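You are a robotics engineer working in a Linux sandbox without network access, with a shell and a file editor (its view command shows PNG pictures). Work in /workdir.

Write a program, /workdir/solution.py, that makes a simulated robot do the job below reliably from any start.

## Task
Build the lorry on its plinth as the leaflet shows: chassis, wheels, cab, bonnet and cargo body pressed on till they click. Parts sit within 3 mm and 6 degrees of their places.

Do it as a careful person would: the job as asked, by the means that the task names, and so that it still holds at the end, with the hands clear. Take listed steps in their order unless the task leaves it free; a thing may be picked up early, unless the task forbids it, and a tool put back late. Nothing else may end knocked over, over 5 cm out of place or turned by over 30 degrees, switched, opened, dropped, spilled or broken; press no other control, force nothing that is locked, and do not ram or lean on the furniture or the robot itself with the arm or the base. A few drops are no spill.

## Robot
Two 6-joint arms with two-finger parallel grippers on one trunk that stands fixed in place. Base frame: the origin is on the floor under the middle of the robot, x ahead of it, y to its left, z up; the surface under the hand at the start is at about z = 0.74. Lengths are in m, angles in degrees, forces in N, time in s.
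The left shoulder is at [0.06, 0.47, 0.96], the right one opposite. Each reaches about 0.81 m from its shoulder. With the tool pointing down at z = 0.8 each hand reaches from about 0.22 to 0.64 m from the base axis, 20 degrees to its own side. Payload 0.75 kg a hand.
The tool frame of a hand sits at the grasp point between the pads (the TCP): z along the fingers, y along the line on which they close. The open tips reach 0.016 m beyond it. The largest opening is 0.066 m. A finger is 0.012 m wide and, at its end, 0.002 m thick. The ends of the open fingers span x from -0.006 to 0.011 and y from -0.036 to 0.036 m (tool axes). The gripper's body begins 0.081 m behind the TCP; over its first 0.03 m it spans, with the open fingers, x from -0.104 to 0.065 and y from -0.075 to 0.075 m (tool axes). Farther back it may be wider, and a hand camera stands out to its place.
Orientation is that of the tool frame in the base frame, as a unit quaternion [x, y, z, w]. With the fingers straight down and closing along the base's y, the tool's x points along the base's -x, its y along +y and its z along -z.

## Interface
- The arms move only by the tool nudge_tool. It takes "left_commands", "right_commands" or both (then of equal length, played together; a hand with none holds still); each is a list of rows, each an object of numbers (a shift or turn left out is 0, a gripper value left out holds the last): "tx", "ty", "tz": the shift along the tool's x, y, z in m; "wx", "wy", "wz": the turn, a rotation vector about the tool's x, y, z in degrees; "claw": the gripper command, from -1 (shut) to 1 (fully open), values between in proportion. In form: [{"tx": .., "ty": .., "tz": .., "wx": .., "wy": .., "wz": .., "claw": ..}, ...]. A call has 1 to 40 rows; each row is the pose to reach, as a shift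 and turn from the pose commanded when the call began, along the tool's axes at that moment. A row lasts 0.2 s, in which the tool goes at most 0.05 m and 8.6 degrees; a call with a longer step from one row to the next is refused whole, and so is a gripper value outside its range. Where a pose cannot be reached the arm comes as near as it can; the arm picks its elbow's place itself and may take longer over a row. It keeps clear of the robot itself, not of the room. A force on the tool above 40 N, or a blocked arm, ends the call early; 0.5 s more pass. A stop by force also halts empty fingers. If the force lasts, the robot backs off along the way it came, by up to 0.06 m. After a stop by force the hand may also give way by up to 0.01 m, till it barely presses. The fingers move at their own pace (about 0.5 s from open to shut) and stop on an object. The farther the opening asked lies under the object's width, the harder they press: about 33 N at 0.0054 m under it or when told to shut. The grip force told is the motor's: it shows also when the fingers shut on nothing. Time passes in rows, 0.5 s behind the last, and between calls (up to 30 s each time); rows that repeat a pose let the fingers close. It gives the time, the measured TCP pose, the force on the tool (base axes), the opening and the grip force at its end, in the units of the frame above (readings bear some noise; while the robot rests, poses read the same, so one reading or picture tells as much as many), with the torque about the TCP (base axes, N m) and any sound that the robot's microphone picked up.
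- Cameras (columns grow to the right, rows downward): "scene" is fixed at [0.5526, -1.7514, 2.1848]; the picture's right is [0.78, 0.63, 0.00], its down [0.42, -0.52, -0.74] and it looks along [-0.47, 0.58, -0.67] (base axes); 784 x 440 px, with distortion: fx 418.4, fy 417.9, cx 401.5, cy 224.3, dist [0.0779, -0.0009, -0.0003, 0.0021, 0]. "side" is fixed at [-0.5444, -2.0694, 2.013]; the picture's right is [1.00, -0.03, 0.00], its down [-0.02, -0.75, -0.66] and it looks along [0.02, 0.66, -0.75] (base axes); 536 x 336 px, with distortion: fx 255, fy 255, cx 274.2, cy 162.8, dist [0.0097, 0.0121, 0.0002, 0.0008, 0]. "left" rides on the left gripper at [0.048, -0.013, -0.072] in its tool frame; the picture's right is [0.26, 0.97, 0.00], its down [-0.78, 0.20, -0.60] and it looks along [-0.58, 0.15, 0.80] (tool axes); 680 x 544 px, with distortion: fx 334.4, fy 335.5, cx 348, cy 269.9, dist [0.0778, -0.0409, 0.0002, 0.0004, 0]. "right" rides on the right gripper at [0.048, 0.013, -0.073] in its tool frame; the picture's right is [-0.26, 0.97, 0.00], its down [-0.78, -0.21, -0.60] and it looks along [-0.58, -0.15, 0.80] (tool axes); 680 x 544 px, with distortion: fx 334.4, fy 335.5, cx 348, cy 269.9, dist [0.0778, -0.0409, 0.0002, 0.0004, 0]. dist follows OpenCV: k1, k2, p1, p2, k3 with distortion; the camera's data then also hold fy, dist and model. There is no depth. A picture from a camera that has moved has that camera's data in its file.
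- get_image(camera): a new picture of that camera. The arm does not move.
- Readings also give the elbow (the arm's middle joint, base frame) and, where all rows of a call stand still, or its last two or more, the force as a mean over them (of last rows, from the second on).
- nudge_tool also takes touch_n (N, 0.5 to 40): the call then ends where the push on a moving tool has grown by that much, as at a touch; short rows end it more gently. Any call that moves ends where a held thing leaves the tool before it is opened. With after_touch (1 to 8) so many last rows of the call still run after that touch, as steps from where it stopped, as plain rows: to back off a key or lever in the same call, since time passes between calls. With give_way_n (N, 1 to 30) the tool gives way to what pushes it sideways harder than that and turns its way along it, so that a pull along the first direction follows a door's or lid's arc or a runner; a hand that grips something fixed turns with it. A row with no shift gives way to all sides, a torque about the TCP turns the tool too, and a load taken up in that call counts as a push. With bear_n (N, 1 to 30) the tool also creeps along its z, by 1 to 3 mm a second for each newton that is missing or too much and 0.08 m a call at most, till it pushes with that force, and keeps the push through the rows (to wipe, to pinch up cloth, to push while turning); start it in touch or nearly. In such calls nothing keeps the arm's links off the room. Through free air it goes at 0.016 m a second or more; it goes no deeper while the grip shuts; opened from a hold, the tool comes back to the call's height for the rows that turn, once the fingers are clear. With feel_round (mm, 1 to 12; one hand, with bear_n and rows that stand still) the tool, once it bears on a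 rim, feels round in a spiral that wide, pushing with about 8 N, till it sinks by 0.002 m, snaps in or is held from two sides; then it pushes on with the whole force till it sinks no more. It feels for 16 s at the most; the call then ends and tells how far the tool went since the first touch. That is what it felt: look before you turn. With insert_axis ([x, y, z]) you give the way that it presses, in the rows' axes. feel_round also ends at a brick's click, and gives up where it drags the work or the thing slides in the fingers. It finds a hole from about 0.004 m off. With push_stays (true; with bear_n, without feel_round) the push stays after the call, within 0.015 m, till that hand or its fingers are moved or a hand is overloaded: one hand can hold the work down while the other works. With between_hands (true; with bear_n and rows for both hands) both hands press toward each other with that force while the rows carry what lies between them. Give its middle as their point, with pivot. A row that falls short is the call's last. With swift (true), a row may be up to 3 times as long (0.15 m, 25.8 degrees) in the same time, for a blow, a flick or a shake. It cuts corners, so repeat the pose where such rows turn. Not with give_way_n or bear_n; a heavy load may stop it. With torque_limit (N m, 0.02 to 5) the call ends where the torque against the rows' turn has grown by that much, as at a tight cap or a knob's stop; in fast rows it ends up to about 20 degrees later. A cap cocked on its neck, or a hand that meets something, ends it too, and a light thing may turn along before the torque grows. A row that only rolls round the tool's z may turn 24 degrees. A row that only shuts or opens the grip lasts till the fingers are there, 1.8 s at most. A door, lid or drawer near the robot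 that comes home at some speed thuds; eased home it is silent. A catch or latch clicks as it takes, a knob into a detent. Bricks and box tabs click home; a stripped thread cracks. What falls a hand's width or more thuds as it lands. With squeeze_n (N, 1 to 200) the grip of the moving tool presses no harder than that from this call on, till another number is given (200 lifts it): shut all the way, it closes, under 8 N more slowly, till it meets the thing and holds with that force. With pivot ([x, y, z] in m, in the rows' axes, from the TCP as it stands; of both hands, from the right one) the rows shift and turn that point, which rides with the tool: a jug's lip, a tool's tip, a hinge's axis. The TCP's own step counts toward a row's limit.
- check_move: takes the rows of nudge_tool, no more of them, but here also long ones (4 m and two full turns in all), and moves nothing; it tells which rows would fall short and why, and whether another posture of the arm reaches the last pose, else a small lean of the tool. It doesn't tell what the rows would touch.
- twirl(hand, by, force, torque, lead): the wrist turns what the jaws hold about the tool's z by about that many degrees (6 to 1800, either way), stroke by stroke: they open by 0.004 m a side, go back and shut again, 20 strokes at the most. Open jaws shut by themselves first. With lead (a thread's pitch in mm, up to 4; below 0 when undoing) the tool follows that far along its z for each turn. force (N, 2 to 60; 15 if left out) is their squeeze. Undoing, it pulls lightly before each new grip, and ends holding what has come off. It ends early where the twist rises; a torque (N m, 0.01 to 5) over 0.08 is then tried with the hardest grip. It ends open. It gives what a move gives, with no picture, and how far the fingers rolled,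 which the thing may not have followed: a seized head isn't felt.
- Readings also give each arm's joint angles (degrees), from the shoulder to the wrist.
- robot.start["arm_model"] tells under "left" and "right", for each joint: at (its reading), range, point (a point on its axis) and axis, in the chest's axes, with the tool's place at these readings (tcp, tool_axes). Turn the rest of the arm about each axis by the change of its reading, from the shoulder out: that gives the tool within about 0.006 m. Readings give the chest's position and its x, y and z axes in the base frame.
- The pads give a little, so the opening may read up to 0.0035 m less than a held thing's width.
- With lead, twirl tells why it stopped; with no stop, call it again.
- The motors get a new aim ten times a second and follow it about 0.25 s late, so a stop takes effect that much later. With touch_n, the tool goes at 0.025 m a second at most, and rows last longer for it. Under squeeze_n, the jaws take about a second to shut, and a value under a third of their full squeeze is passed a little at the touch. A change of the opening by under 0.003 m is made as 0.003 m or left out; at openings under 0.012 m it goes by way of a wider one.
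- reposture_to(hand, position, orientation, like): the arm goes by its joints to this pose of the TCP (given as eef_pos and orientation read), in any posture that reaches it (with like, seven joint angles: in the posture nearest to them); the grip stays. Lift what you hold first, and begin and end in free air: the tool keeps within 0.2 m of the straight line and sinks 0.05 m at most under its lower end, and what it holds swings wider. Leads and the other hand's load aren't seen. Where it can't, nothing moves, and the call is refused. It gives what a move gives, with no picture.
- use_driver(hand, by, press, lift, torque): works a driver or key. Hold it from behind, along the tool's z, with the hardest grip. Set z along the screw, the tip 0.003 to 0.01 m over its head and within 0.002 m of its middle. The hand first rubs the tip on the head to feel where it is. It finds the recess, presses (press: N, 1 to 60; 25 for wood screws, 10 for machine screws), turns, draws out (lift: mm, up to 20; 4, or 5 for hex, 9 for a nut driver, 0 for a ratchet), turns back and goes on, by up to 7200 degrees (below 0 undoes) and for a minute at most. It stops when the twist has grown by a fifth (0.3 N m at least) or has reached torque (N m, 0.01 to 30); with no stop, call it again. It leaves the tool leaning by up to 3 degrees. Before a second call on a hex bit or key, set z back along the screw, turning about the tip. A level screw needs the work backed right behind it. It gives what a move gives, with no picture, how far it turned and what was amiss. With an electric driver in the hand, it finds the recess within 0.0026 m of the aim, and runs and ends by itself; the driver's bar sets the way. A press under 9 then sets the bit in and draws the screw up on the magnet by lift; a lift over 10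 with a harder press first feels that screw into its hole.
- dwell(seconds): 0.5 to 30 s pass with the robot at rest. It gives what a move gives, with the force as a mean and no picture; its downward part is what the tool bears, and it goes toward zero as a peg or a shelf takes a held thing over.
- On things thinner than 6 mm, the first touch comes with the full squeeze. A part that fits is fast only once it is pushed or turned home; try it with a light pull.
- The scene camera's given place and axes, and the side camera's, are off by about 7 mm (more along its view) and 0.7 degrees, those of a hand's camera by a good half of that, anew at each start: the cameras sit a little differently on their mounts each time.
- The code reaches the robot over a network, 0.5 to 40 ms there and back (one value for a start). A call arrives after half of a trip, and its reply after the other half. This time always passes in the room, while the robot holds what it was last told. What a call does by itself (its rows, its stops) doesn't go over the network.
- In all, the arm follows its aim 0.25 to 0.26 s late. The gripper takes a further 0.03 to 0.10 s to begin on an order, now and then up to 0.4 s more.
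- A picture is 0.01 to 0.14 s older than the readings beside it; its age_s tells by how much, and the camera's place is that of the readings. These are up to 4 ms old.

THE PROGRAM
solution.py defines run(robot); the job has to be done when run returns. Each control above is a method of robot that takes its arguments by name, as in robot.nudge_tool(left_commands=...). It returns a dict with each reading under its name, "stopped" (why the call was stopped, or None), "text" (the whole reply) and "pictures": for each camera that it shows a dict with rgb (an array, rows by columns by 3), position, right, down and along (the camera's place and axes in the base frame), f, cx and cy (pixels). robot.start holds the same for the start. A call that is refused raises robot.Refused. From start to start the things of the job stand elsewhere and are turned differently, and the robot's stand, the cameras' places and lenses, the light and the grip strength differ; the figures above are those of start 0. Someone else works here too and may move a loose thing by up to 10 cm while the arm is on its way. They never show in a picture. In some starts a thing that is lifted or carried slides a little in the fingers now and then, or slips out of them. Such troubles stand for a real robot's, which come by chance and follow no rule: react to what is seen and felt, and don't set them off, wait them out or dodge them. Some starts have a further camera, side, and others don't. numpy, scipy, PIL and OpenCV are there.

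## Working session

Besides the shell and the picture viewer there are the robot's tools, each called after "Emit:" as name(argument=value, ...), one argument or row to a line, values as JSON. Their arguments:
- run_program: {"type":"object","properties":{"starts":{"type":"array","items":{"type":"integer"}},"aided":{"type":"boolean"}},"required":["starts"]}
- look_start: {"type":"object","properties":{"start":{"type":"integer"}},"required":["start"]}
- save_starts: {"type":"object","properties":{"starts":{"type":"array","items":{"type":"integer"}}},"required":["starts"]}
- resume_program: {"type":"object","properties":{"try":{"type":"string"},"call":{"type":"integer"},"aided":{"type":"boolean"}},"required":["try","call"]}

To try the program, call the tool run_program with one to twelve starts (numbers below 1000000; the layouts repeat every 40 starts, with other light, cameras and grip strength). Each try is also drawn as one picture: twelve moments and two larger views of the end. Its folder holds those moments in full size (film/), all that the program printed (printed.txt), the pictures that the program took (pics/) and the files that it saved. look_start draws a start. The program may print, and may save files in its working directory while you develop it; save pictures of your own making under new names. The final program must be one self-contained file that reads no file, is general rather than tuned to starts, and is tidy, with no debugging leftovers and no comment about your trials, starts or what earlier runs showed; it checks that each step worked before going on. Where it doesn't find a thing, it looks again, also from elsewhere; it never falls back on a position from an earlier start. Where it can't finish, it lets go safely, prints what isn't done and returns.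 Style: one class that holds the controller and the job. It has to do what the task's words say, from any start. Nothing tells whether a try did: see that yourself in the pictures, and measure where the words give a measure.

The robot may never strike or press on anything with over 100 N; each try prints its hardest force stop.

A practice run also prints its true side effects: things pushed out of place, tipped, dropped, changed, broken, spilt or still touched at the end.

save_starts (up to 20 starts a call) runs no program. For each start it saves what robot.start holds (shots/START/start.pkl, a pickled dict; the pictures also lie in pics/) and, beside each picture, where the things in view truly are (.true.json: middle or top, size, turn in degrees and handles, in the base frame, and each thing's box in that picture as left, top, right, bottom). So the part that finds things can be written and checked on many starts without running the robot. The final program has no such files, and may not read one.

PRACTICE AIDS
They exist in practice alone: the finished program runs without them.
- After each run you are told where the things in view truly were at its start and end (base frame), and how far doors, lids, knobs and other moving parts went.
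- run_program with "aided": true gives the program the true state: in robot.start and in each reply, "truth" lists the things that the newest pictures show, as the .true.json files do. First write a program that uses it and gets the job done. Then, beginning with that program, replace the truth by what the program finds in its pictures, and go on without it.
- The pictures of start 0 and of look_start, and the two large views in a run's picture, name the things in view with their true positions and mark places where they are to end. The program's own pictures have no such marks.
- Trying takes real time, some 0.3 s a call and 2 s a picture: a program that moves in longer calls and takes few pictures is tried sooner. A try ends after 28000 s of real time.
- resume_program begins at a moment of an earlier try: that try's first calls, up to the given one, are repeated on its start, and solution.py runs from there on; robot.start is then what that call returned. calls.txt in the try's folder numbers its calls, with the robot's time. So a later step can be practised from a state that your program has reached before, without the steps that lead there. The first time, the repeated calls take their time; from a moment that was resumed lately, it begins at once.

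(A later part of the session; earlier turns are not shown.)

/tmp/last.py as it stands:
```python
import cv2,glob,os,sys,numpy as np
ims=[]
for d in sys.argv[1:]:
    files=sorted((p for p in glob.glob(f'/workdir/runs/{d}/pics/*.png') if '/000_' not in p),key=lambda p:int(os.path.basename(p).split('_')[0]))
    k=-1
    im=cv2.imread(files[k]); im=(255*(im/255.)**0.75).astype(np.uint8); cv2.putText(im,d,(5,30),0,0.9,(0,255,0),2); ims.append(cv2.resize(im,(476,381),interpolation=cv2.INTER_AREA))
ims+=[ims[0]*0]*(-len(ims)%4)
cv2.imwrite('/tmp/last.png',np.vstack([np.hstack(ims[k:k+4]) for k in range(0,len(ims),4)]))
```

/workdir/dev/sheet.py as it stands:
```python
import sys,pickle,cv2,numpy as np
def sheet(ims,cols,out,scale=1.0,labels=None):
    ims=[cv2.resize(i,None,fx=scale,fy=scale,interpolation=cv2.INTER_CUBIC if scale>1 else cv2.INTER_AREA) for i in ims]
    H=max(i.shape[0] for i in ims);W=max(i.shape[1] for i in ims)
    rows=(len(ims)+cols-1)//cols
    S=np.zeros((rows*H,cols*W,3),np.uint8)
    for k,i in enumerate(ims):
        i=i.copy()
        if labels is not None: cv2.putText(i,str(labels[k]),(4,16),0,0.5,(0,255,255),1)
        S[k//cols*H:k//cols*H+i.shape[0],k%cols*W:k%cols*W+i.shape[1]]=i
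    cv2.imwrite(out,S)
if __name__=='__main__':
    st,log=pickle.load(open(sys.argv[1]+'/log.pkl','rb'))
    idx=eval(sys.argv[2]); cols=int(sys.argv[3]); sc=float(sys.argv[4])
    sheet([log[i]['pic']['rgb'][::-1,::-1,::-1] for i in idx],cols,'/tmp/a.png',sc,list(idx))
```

```bash
cd /workdir && python3 /tmp/last.py 041_start8{0,1,2,3,4,5,6,7} && sed -n 1,178p src/b_parts.py
```

```text
# ---------------------------------------------------------------- the kit (millimetres; x to the lorry's rear, z up)

# Log brightness and two log colour ratios of each paint, and how much light and shade spread them.
PALETTE = dict(
    mat=(4.5, -0.33, -0.02, 0.45, 0.07, 0.08), wood=(5.1, 0.10, -0.31, 0.35, 0.06, 0.08),
    slate=(4.8, -0.04, 0.03, 0.4, 0.06, 0.07), brass=(4.2, 0.21, -1.05, 0.6, 0.12, 0.35),
    steel=(5.1, -0.02, -0.05, 0.6, 0.08, 0.1), black=(4.25, -0.045, 0.0, 0.45, 0.07, 0.08),
    hole=(3.5, -0.08, -0.06, 0.45, 0.15, 0.25), tan=(4.95, 0.16, -0.51, 0.45, 0.07, 0.1),
    floor=(4.35, 0.21, -0.56, 0.45, 0.07, 0.12), glass=(4.8, -0.2, 0.13, 0.45, 0.07, 0.12),
    red=(4.6, 0.83, -0.5, 0.45, 0.2, 0.16), grey=(5.0, -0.07, 0.02, 0.4, 0.06, 0.07),
    iron=(4.55, -0.08, 0.01, 0.45, 0.07, 0.08), leather=(4.3, 0.37, -0.46, 0.45, 0.1, 0.12),
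    olive=(4.35, -0.085, -0.42, 0.45, 0.06, 0.12), blue=(4.35, -0.41, 0.57, 0.62, 0.15, 0.18),
    cream=(5.35, 0.02, -0.14, 0.35, 0.06, 0.08), amber=(4.85, 0.42, -0.73, 0.45, 0.2, 0.28),
    stand=(4.45, 0.16, -0.52, 0.5, 0.08, 0.13), tyre=(3.95, -0.02, -0.01, 0.45, 0.07, 0.08),
    grille=(4.0, -0.05, -0.18, 0.55, 0.14, 0.2), finger=(3.8, 0.0, -0.02, 0.5, 0.07, 0.09))
PAINTS = list(PALETTE)
TONES, SPREADS = np.array(list(PALETTE.values()), np.float32).reshape(-1, 2, 3).transpose(1, 0, 2)


def span(half, middle=0.0):
    return middle - half, middle + half


def peg(at, radius, low, high, paint):
    return [rod('z', at, radius, low, high - 1.5, paint), rod('z', at, radius, high - 1.5, high, paint, radius - 0.8)]


def hole(at, radius, level):
    return rod('z', at, radius, level - 0.02, level + 0.02, 'hole')


def bevelled(a, b, top, bottom=0.01):
    """The outline of a rectangle with its upper and lower corners cut."""
    return [(a[0] + bottom, b[0]), (a[1] - bottom, b[0]), (a[1], b[0] + bottom), (a[1], b[1] - top),
            (a[1] - top, b[1]), (a[0] + top, b[1]), (a[0], b[1] - top), (a[0], b[0] + bottom)]


def mat_solids(side):
    """A parts mat with its wheel cradles and, on the right, the slotted holders."""
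    solids = [prism('z', bevelled(span(165), span(165), 4.7, 4.7), 0, 8, 'mat')]
    for offset in (-1, 1):
        solids += [box(span(21, x), span(1.9, 128.2 * side + 11.7 * offset), (8, 25.4), 'stand') for x in CRADLES]
        solids += [box(span(2.8, x + 5.8 * offset), span(30, -18), (8, 16.7), 'stand') for x in HOLDERS if side < 0]
    return solids


def furniture_solids():
    """From the left mat's middle: the table, the leaflet and the shirt at its back, and the wall at its side."""
    leaflet = prism('y', [(215, 0), (400, 0), (400, 275), (350, 275)], -1100, 325, 'cream')
    return ([box((-205, 450), (-1100, 325), (-30, 0), 'wood')],
            [leaflet, box((192, 400), (-50, 200), (0, 85), 'cream')],
            [box((-700, 450), (325, 600), (0, 900), 'cream')])


def kit_solids():
    """The plinth and each kind of part."""
    kit = {'plinth': [box(span(155), span(72), (0, 11.7), 'slate')]}
    for x, radius in ((-34.8, 4.7), (40.4, 3.3)):
        kit['plinth'] += [rod('z', (x, 0), 10.7, 11.7, 16.3, 'brass', 8), rod('z', (x, 0), 7.9, 16.3, 48, 'brass')]
        kit['plinth'] += peg((x, 0), radius, 48, 57, 'steel')
    kit['chassis'] = [
        box((-138.4, 144), span(19.9), (14.2, 24), 'black'), box((-144, -138.4), span(43.7), (14.8, 22.8), 'black'),
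        hole((-33, 0), 5.2, 24), hole((42, 0), 3.7, 24)]
    for x in (-98.1, 87.4):
        kit['chassis'] += [prism('y', bevelled(span(7, x), span(7, 7.6), 3.5, 3.5), -30.3, 30.3, 'black'),
                           rod('y', (x, 7.6), 3.3, -44.2, 44.2, 'steel')]
    for x, y, radius in ((-130.3, 12, 2.8), (-130.3, -12, 2.8), (-106.2, 0, 3.3), (-82.1, 0, 2.3), (-47.9, 0, 3.3),
                         (-11.9, 0, 2.3), (13.1, 12, 2.8), (13.1, -12, 2.8), (62.1, 0, 3.3), (122.2, 0, 2.3)):
        kit['chassis'].append(rod('z', (x, y), radius, 24, 32, 'black', radius - 0.4))
    kit['wheel'] = [
        rod('z', (0, 0), 25.9, -6.6, 6.6, 'tyre'), rod('z', (0, 0), 15.2, 9, 9.15, 'tan'), hole((0, 0), 4, -9.1),
        *mirrored([rod('z', (0, 0), 25.9, 6.6, 9.1, 'tyre', 23)], 'z')]
    kit['radiator'] = [
        prism('x', bevelled(span(22), (0, 44.2), 6.1), -6.1, 6.1, 'tan'), rod('z', (0, 0), 2.9, 44, 46.8, 'steel'),
        box(span(6.12), span(18), (6.6, 37.3), 'grille')]
    kit['engine'] = [
        box(span(21.9), span(12.9), (0, 24.1), 'iron'), box((-20.1, 7.8), span(9), (24.1, 30.3), 'red'),
        rod('z', (15.3, 0), 6, 24.1, 35, 'black')]
    kit['cab'] = [
        box(span(29.9), span(45.9), (0, 8.8), 'tan'), box((-20.9, 26.6), span(43.1), (1, 8.9), 'floor'),
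        box((-30, -20.9), span(46), (0.1, 43.9), 'tan'), box((26.6, 30), span(46), (0.1, 72), 'tan'),
        box((-27.7, -23.3), span(42.3), (43, 43.92), 'floor'), box((26.58, 30.02), span(22), (50.1, 64.1), 'black'),
        hole((-18.8, 0), 3.4, 8.9), hole((17, 0), 2.5, 8.9), rod('z', (-11.8, -20.9), 2.4, 8.9, 18, 'black')]
    kit['cab'] += mirrored([
        box(span(29), (43.1, 46.05), (0.1, 35.9), 'tan'), box((18.3, 29.9), (38.1, 45.9), (0.1, 71.9), 'tan'),
        rod('z', (23.6, 40.1), 2.4, 71.9, 79, 'tan'), rod('z', (11.8, 14.8), 2, 8.9, 17.5, 'floor'),
        rod('z', (11.8, 26.8), 2, 8.9, 17.5, 'floor')])
    kit['bonnet'] = [prism('x', bevelled(span(23.4), (43.7, 50), 6.2), -28.3, 35.3, 'tan')] + mirrored([
        box((-28.3, 35.3), (20.4, 23.4), (0, 43.7), 'tan'), box((-28.2, 35.2), (17, 20.4), (6, 43.7), 'tan'),
        rod('x', (40, 27.7), 5.2, -21.9, -15, 'black', 3), rod('x', (40, 27.7), 5, -22.2, -21.9, 'steel')])
    for (x0, z0), (x1, z1) in (((-35, 12.2), (-23, 22.2)), ((-23, 22.2), (19.1, 22.2)), ((19.1, 22.2), (35.2, 7.1))):
        wing = [(x0, z0), (x1, z1), (x1, z1 - 2.5), (x0, z0 - 2.5)]
        kit['bonnet'] += mirrored([prism('y', wing, 23.4, 52.1, 'black')])
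    rim = rod('y', (9.65, 37), 1.9, 0, 0, 'black')[0]
    kit['steering'] = [
        rod('z', (0, 0), 7.45, 0, 3, 'black'), rod('z', (0, 0), 7.45, 3, 5, 'black', 4.9),
        rod('z', (0, 0), 4.9, 5, 33.5, 'black'), rod('z', (0, 0), 4, 33.5, 36.1, 'black'),
        *[(rim @ turn(Z, angle), rim @ turn(Z, angle + 22.5), 'black') for angle in np.arange(0, 360, 22.5)]]
    kit['seat'] = [
        box(span(12), span(12.7), (0, 9.7), 'black'),
        prism('y', bevelled(span(12), (9.7, 15.5), 2), -13, 13, 'leather'),
        prism('y', bevelled((5.1, 12), (13, 44), 1.9), -12.2, 12.2, 'leather')]
    kit['windscreen'] = [
        box(span(2), span(42), (0, 38), 'tan'), *mirrored([box(span(2.02), (1.7, 37.9), (15, 35.1), 'glass')])]
    arch = [(-46, 0), (46, 0), (46, 8.2), (42.3, 11.6), (15.1, 13.6), (-15.1, 13.6), (-42.3, 11.6), (-46, 8.2)]
    kit['roof'] = [prism('x', arch, -29, 29, 'cream')]
    kit['roof'] += [box((-28.2, -22.2), span(2.9, y), (12.6, 16), 'amber') for y in (-13, 0, 13)]
    kit['tank'] = [
        box(span(8.6), span(18.9), (0, 10), 'black'),
        prism('y', bevelled(span(9.9), (9.4, 31), 3.7, 3.7), -28, 28, 'grey'),
        *mirrored([prism('y', bevelled(span(10.1), (9.2, 31.2), 3.8, 3.8), 15.5, 18.6, 'black')])]
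    kit['cargo'] = [
        box(span(60), span(49.9), (12.3, 15.9), 'olive'), box((-60.01, -56.1), span(50.01), (12.3, 48), 'olive'),
        box(span(48), span(20), (0, 12.3), 'olive'), *peg((20, 0), 3.4, 15.9, 29.2, 'steel')]
    kit['cargo'] += mirrored([
        box(span(59.9), (46.4, 50), (12.3, 40.1), 'olive'), box((49, 51.9), (42.2, 46.4), (15.9, 40), 'olive'),
        box((56.7, 59.8), (42.2, 46.4), (15.9, 40), 'olive'), *peg((-35, 22), 3.6, 15.9, 26.1, 'olive')])
    kit['drum'] = [
        rod('z', (0, 0), 13.9, 0.05, 42.15, 'blue'), *[rod('z', (0, 0), 14.5, z, z + 0.8, 'blue') for z in (0, 41.4)]]
    kit['tailgate'] = [
        box(span(2), span(46), (0, 26), 'olive'), *mirrored([box(span(2.02), (27.9, 38.2), (17.4, 23.4), 'red')])]
    return kit


CRADLES, HOLDERS = (-118.1, -28), (98.3, 140.3)
ROUND = ('wheel', 'steering', 'drum')
REVERSIBLE = ('radiator', 'windscreen', 'tank', 'tailgate')
# The steps that end with a click, each with the places, on its part or on what that carries, to press it home.
CLICKS = {0: ((3, 0, 24), (30, 0, 24), (13.1, 0, 55), (29.1, 0, 72)), 8: ((3, 0, 50),),
          7: ((0, 0, 8.9), (9, 0, 8.9), (-9, 12, 8.9), (0.5, 0, 85.6)),
          15: ((0, 0, 15.9), (-18, 0, 15.9), (3, 0, 34.2)), **dict.fromkeys((1, 2, 3, 4, 18), ((0, 0, 9.1),))}
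# The steps whose parts first go down a narrow passage: its lower end, the pegs' depth and the shift to its middle.
PASSAGES = {8: (10, 6, 0, 0), 9: (15, 9, 5, 0), 10: (13.5, 9, 1.1, 5), 11: (13.5, 9, -1.5, -4), 14: (14, 8, 5, 0)}

# The leaflet's steps: part, its place on the plinth, its turn about x there, and the depth to which it engages.
STEPS = [('chassis', (-1.7, 0, 33.8), 0, 9),
         ('wheel', (-99.8, 41.1, 41.4), -90, 12.2), ('wheel', (85.7, 41.1, 41.4), -90, 12.2),
         ('wheel', (-99.8, -41.1, 41.4), 90, 12.2), ('wheel', (85.7, -41.1, 41.4), 90, 12.2),
         ('radiator', (-132, 0, 57.8), 0, 8), ('engine', (-95.9, 0, 57.8), 0, 8), ('cab', (-30.7, 0, 57.8), 0, 8),
         ('bonnet', (-96.8, 0, 51.8), 0, 50), ('steering', (-42.5, -20.9, 66.7), 0, 36),
         ('seat', (-18.9, -20.8, 66.7), 0, 63), ('seat', (-18.9, 20.8, 66.7), 0, 63),
         ('windscreen', (-56.2, 0, 91.8), 0, 12.5), ('roof', (-30.2, 0, 129.8), 0, 7),
         ('tank', (11.4, 0, 57.8), 0, 14), ('cargo', (85.4, 0, 57.8), 0, 8),
         ('drum', (50.4, 22, 73.7), 0, 10), ('drum', (50.4, -22, 73.7), 0, 10), ('wheel', (105.4, 0, 82.8), 0, 13),
         ('tailgate', (139.7, 0, 73.7), 0, 24)]
# For each step, the step whose part carries it; -1 is the plinth.
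CARRIERS = [-1] + [0] * 8 + [7] * 5 + [0] * 2 + [15] * 4
ROAD_WHEELS, CAB, ROOF = (1, 2, 3, 4), 7, 13
ON_RIGHT_MAT = (3, 4, 12, 13, 15, 16, 17, 18, 19)
FINDING_ORDER = (1, 2, 3, 4, 12, 19, 0, 7, 8, 15, 13, 18, 16, 17, 14, 6, 5, 10, 11, 9)
# The steps whose parts come in a cradle or holder: the place on the mat and the turn about x.
STANDS = {1: ((-118.1, 128.2, 34), -90), 2: ((-28, 128.2, 34), -90), 3: ((-118.1, -128.2, 34), 90),
          4: ((-28, -128.2, 34), 90), 12: ((140.3, -18, 8), 0), 19: ((98.3, -18, 8), 0)}

# Where each part can be pinched: the point between the fingertips, the closing axis, the width and a cost.
PINCHES = dict(
    chassis=[((x, 0, 18), Y, 39.8, abs(x + 4) / 20) for x in (-24, -4, 16)],
    wheel=[((0, 0, 0), Y, 51.8, 0), ((0, 0, 2), Y, 51.8, 0.5), ((0, 17, 0), Z, 18.2, 3)],
    radiator=[((0, 0, 30), X, 12.2, 0), ((0, 0, 28), Y, 44, 0.3), ((0, 0, 12), X, 12.2, 1), ((0, 0, 12), Y, 44, 1.3)],
    engine=[((0, 0, 15), Y, 25.8, 0), ((0, 0, 15), X, 43.8, 0.3)],
    cab=[((0, 0, 35), X, 60, 0), ((-25.5, 0, 34), X, 9.1, 0.6), ((28.3, 0, 62), X, 3.4, 1.5)]
    + [((0, y, 34), X, 60, 2) for y in (-32, 32)] + [((x, y, 29), Y, 3, 1.5) for x in (-2, 8) for y in (-44.5, 44.5)]
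    + [((x, y, 18), Z, 35.9, 2.5) for x in (-11, -3) for y in (-45, 45)],
    bonnet=[((4, 0, 35), Y, 46.8, 0)] + [((x, 0, 46.8), Z, 6.3, 3) for x in (-21, 28)],
    steering=[((0, 0, 35.5), Y, 23.2, 0), ((0, 0, 20), Y, 9.8, 1), ((0, 0, 12), Y, 9.8, 1.5)],
    seat=[((7.5, 0, 38), Y, 24.4, 0), ((5.2, 0, 36), Y, 24.4, 0.6), ((2.4, 0, 34), Y, 24.4, 0.4),
          ((0, 0, 9), Y, 26, 0.5), ((8.5, 0, 33), X, 6.9, 0.5), ((0, 0, 7), X, 24, 0.5)],
    windscreen=[((0, y, 29), X, 4, abs(y) / 40) for y in (-24, 0, 24)]
    + [((x, y, 19), Z, 38, 1) for x in (-2.3, 2.3) for y in (-16, 16)],
    roof=[((0, y, 6.5), X, 58, abs(y) / 30) for y in (-20, 0, 20)],
    tank=[((x, 0, 21), Y, 56, abs(x) / 10) for x in (-7, -3, 0, 3, 7)] + [((0, 0, 21), X, 19.8, 0)],
    cargo=[((-58, y, 37), X, 3.9, 0.2 + abs(y) / 40) for y in (-20, 0, 20)] + [((0, 0, 5), Y, 40, 2)]
    + [((x, y, 29), Y, 3.6, abs(x) / 40) for x in (-25, 0, 25) for y in (-48.2, 48.2)],
    drum=[((0, 0, 30), Y, 28, 0), ((0, 0, 21), Y, 28, 0.3), ((0, 0, 11), Y, 28, 1), ((0, 6, 21.3), Z, 42.6, 2)],
    tailgate=[((0, y, 19), X, 4, abs(y) / 40) for y in (-20, 0, 20)]
    + [((x, y, 13), Z, 26, 1) for x in (-2.3, 2.3) for y in (-18, 18)])
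```

View /tmp/last.png

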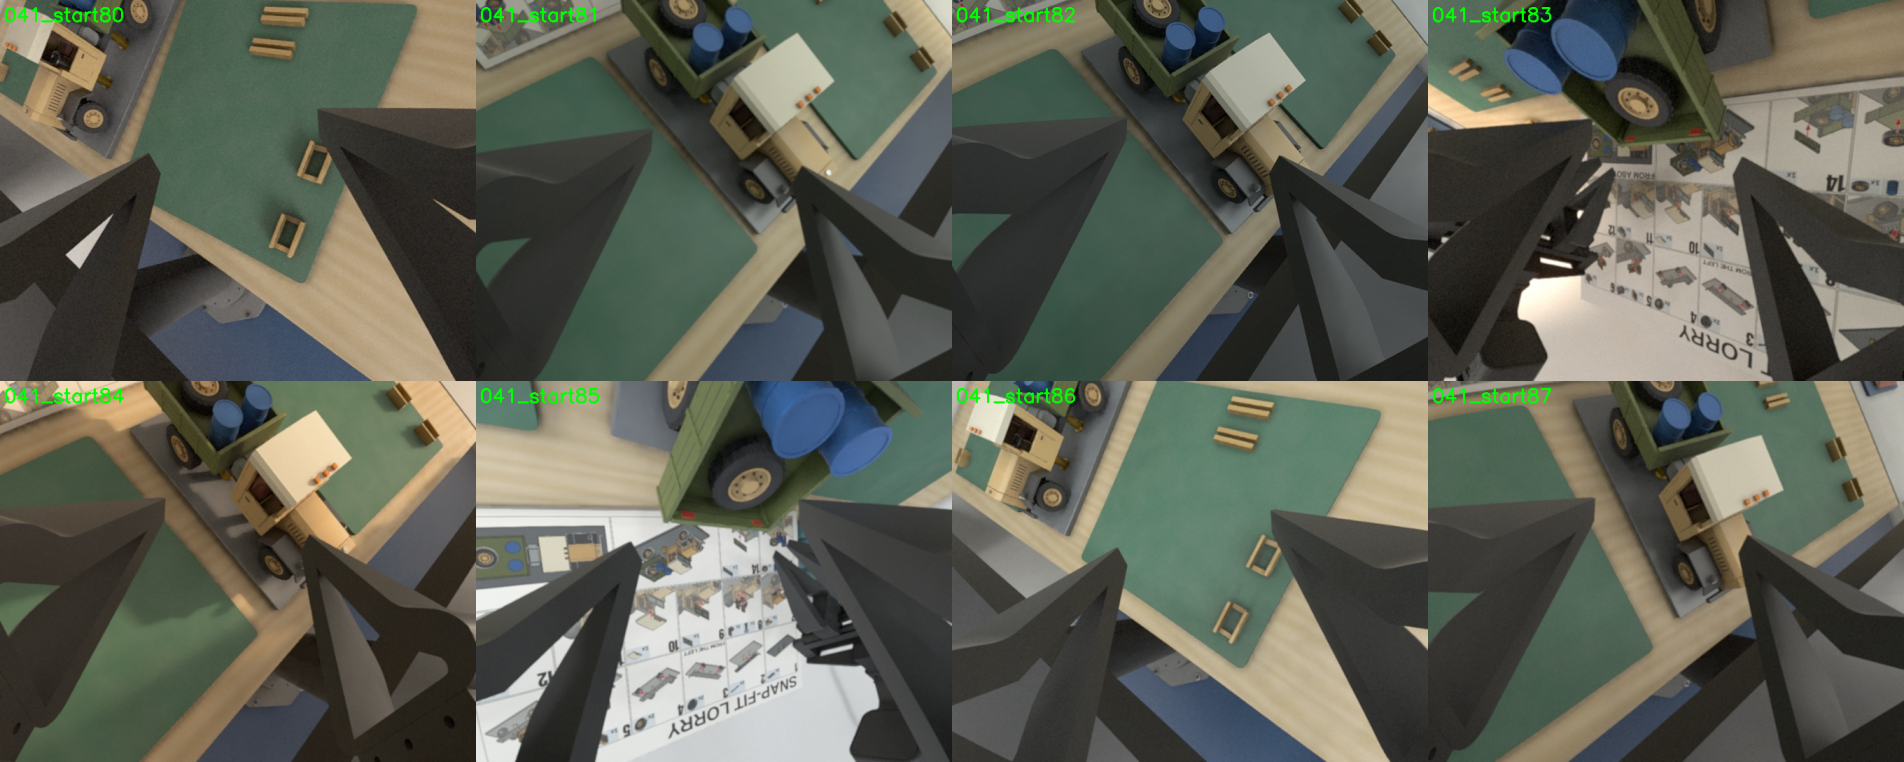

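```bash
cd /workdir && ls runs/041_start86 runs/041_start86/film; ls runs/041_start86/pics/*.png | wc -l; cat /tmp/sheet.py; grep -c snap runs/041_start8*/calls.txt; head -5 runs/041_start86/calls.txt
```

```text
runs/041_start86:
calls.txt
film
film.png
pics
printed.txt
solution.py

runs/041_start86/film:
00_0s.png
01_63s.png
02_150s.png
03_245s.png
04_394s.png
05_615s.png
06_1008s.png
07_1246s.png
08_1530s.png
09_1881s.png
10_2314s.png
11_2795s.png
372
import cv2,glob,os,sys,numpy as np
d=sys.argv[1]; lo,hi=int(sys.argv[2]),int(sys.argv[3])
files=sorted((p for p in glob.glob(f'/workdir/runs/{d}/pics/*.png') if '/000_' not in p),key=lambda p:int(os.path.basename(p).split('_')[0]))
times=[l.split()[1] for l in open(f'/workdir/runs/{d}/calls.txt') if 'get_image' in l]
ims=[]
for p,t in zip(files,times):
    n=int(os.path.basename(p).split('_')[0])
    if lo<=n<=hi:
        im=cv2.imread(p); im=(255*(im/255.)**0.75).astype(np.uint8); cv2.putText(im,os.path.basename(p)[:-4]+' '+t,(5,30),0,1.0,(0,255,0),2); ims.append(cv2.resize(im,(400,320),interpolation=cv2.INTER_AREA))
ims+=[ims[0]*0]*(-len(ims)%4)
cv2.imwrite('/tmp/sheet.png',np.vstack([np.hstack(ims[k:k+4]) for k in range(0,len(ims),4)]))
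runs/041_start80/calls.txt:0
runs/041_start81/calls.txt:0
runs/041_start82/calls.txt:0
runs/041_start83/calls.txt:0
runs/041_start84/calls.txt:0
runs/041_start85/calls.txt:0
runs/041_start86/calls.txt:0
runs/041_start87/calls.txt:0
1 5.3 s reposture_to
2 7.4 s reposture_to
3 9.3 s nudge_tool
4 10.3 s dwell
5 10.3 s get_image
```

View /workdir/runs/041_start86/film.png

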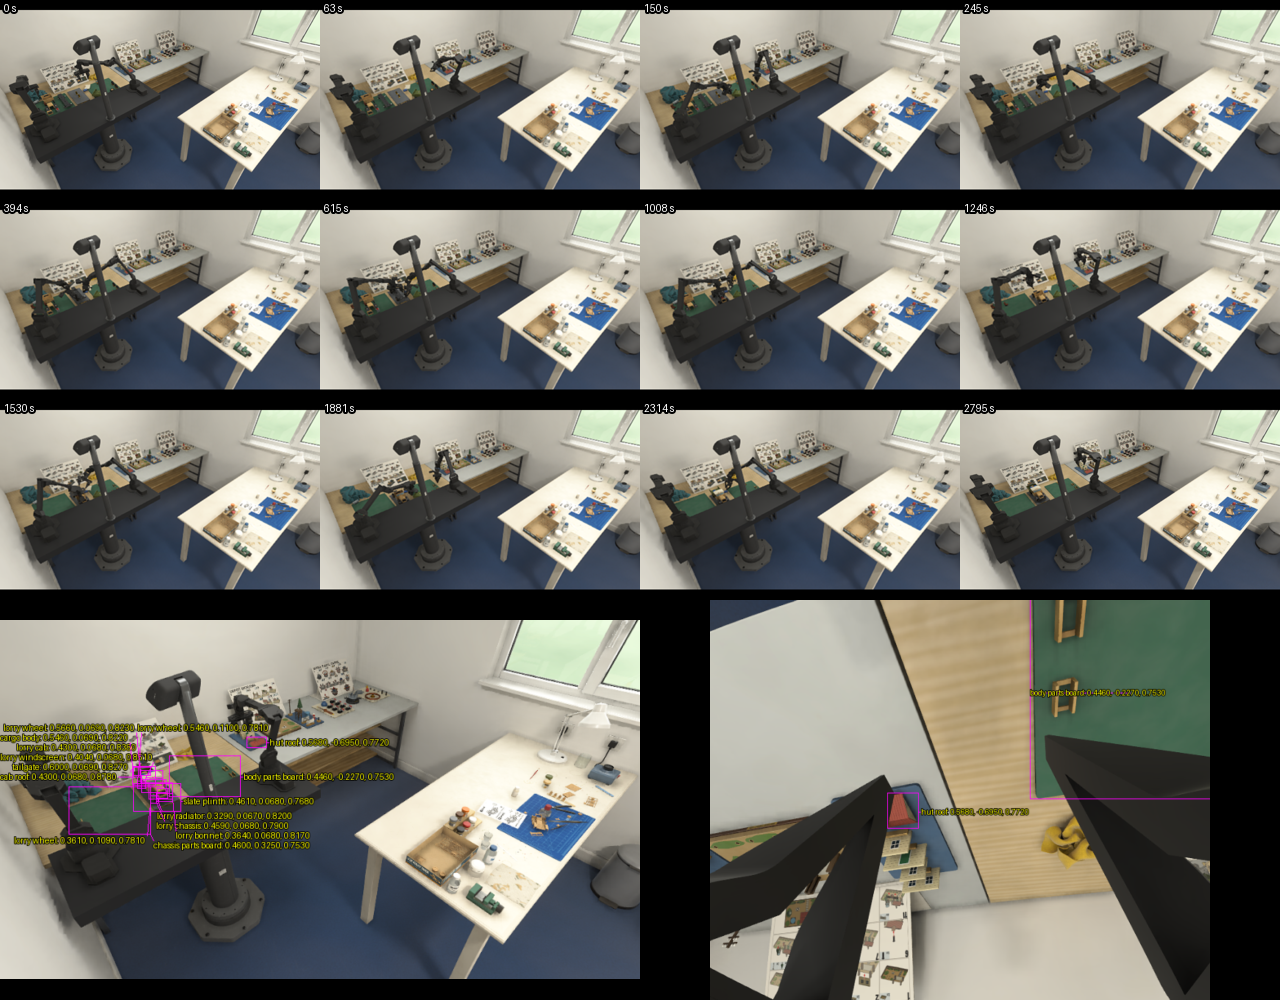

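```bash
cd /workdir && python3 /tmp/sheet.py 041_start86 357 372
```

```text
(no output)
```

View /tmp/sheet.png

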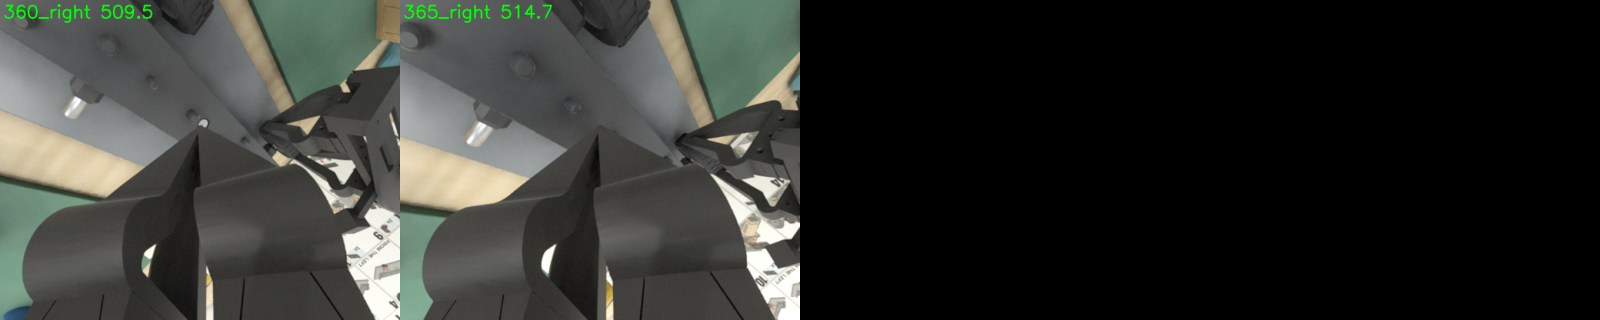

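```bash
cd /workdir && python3 /tmp/sheet.py 041_start86 2000 2074
```

```text
(no output)
```

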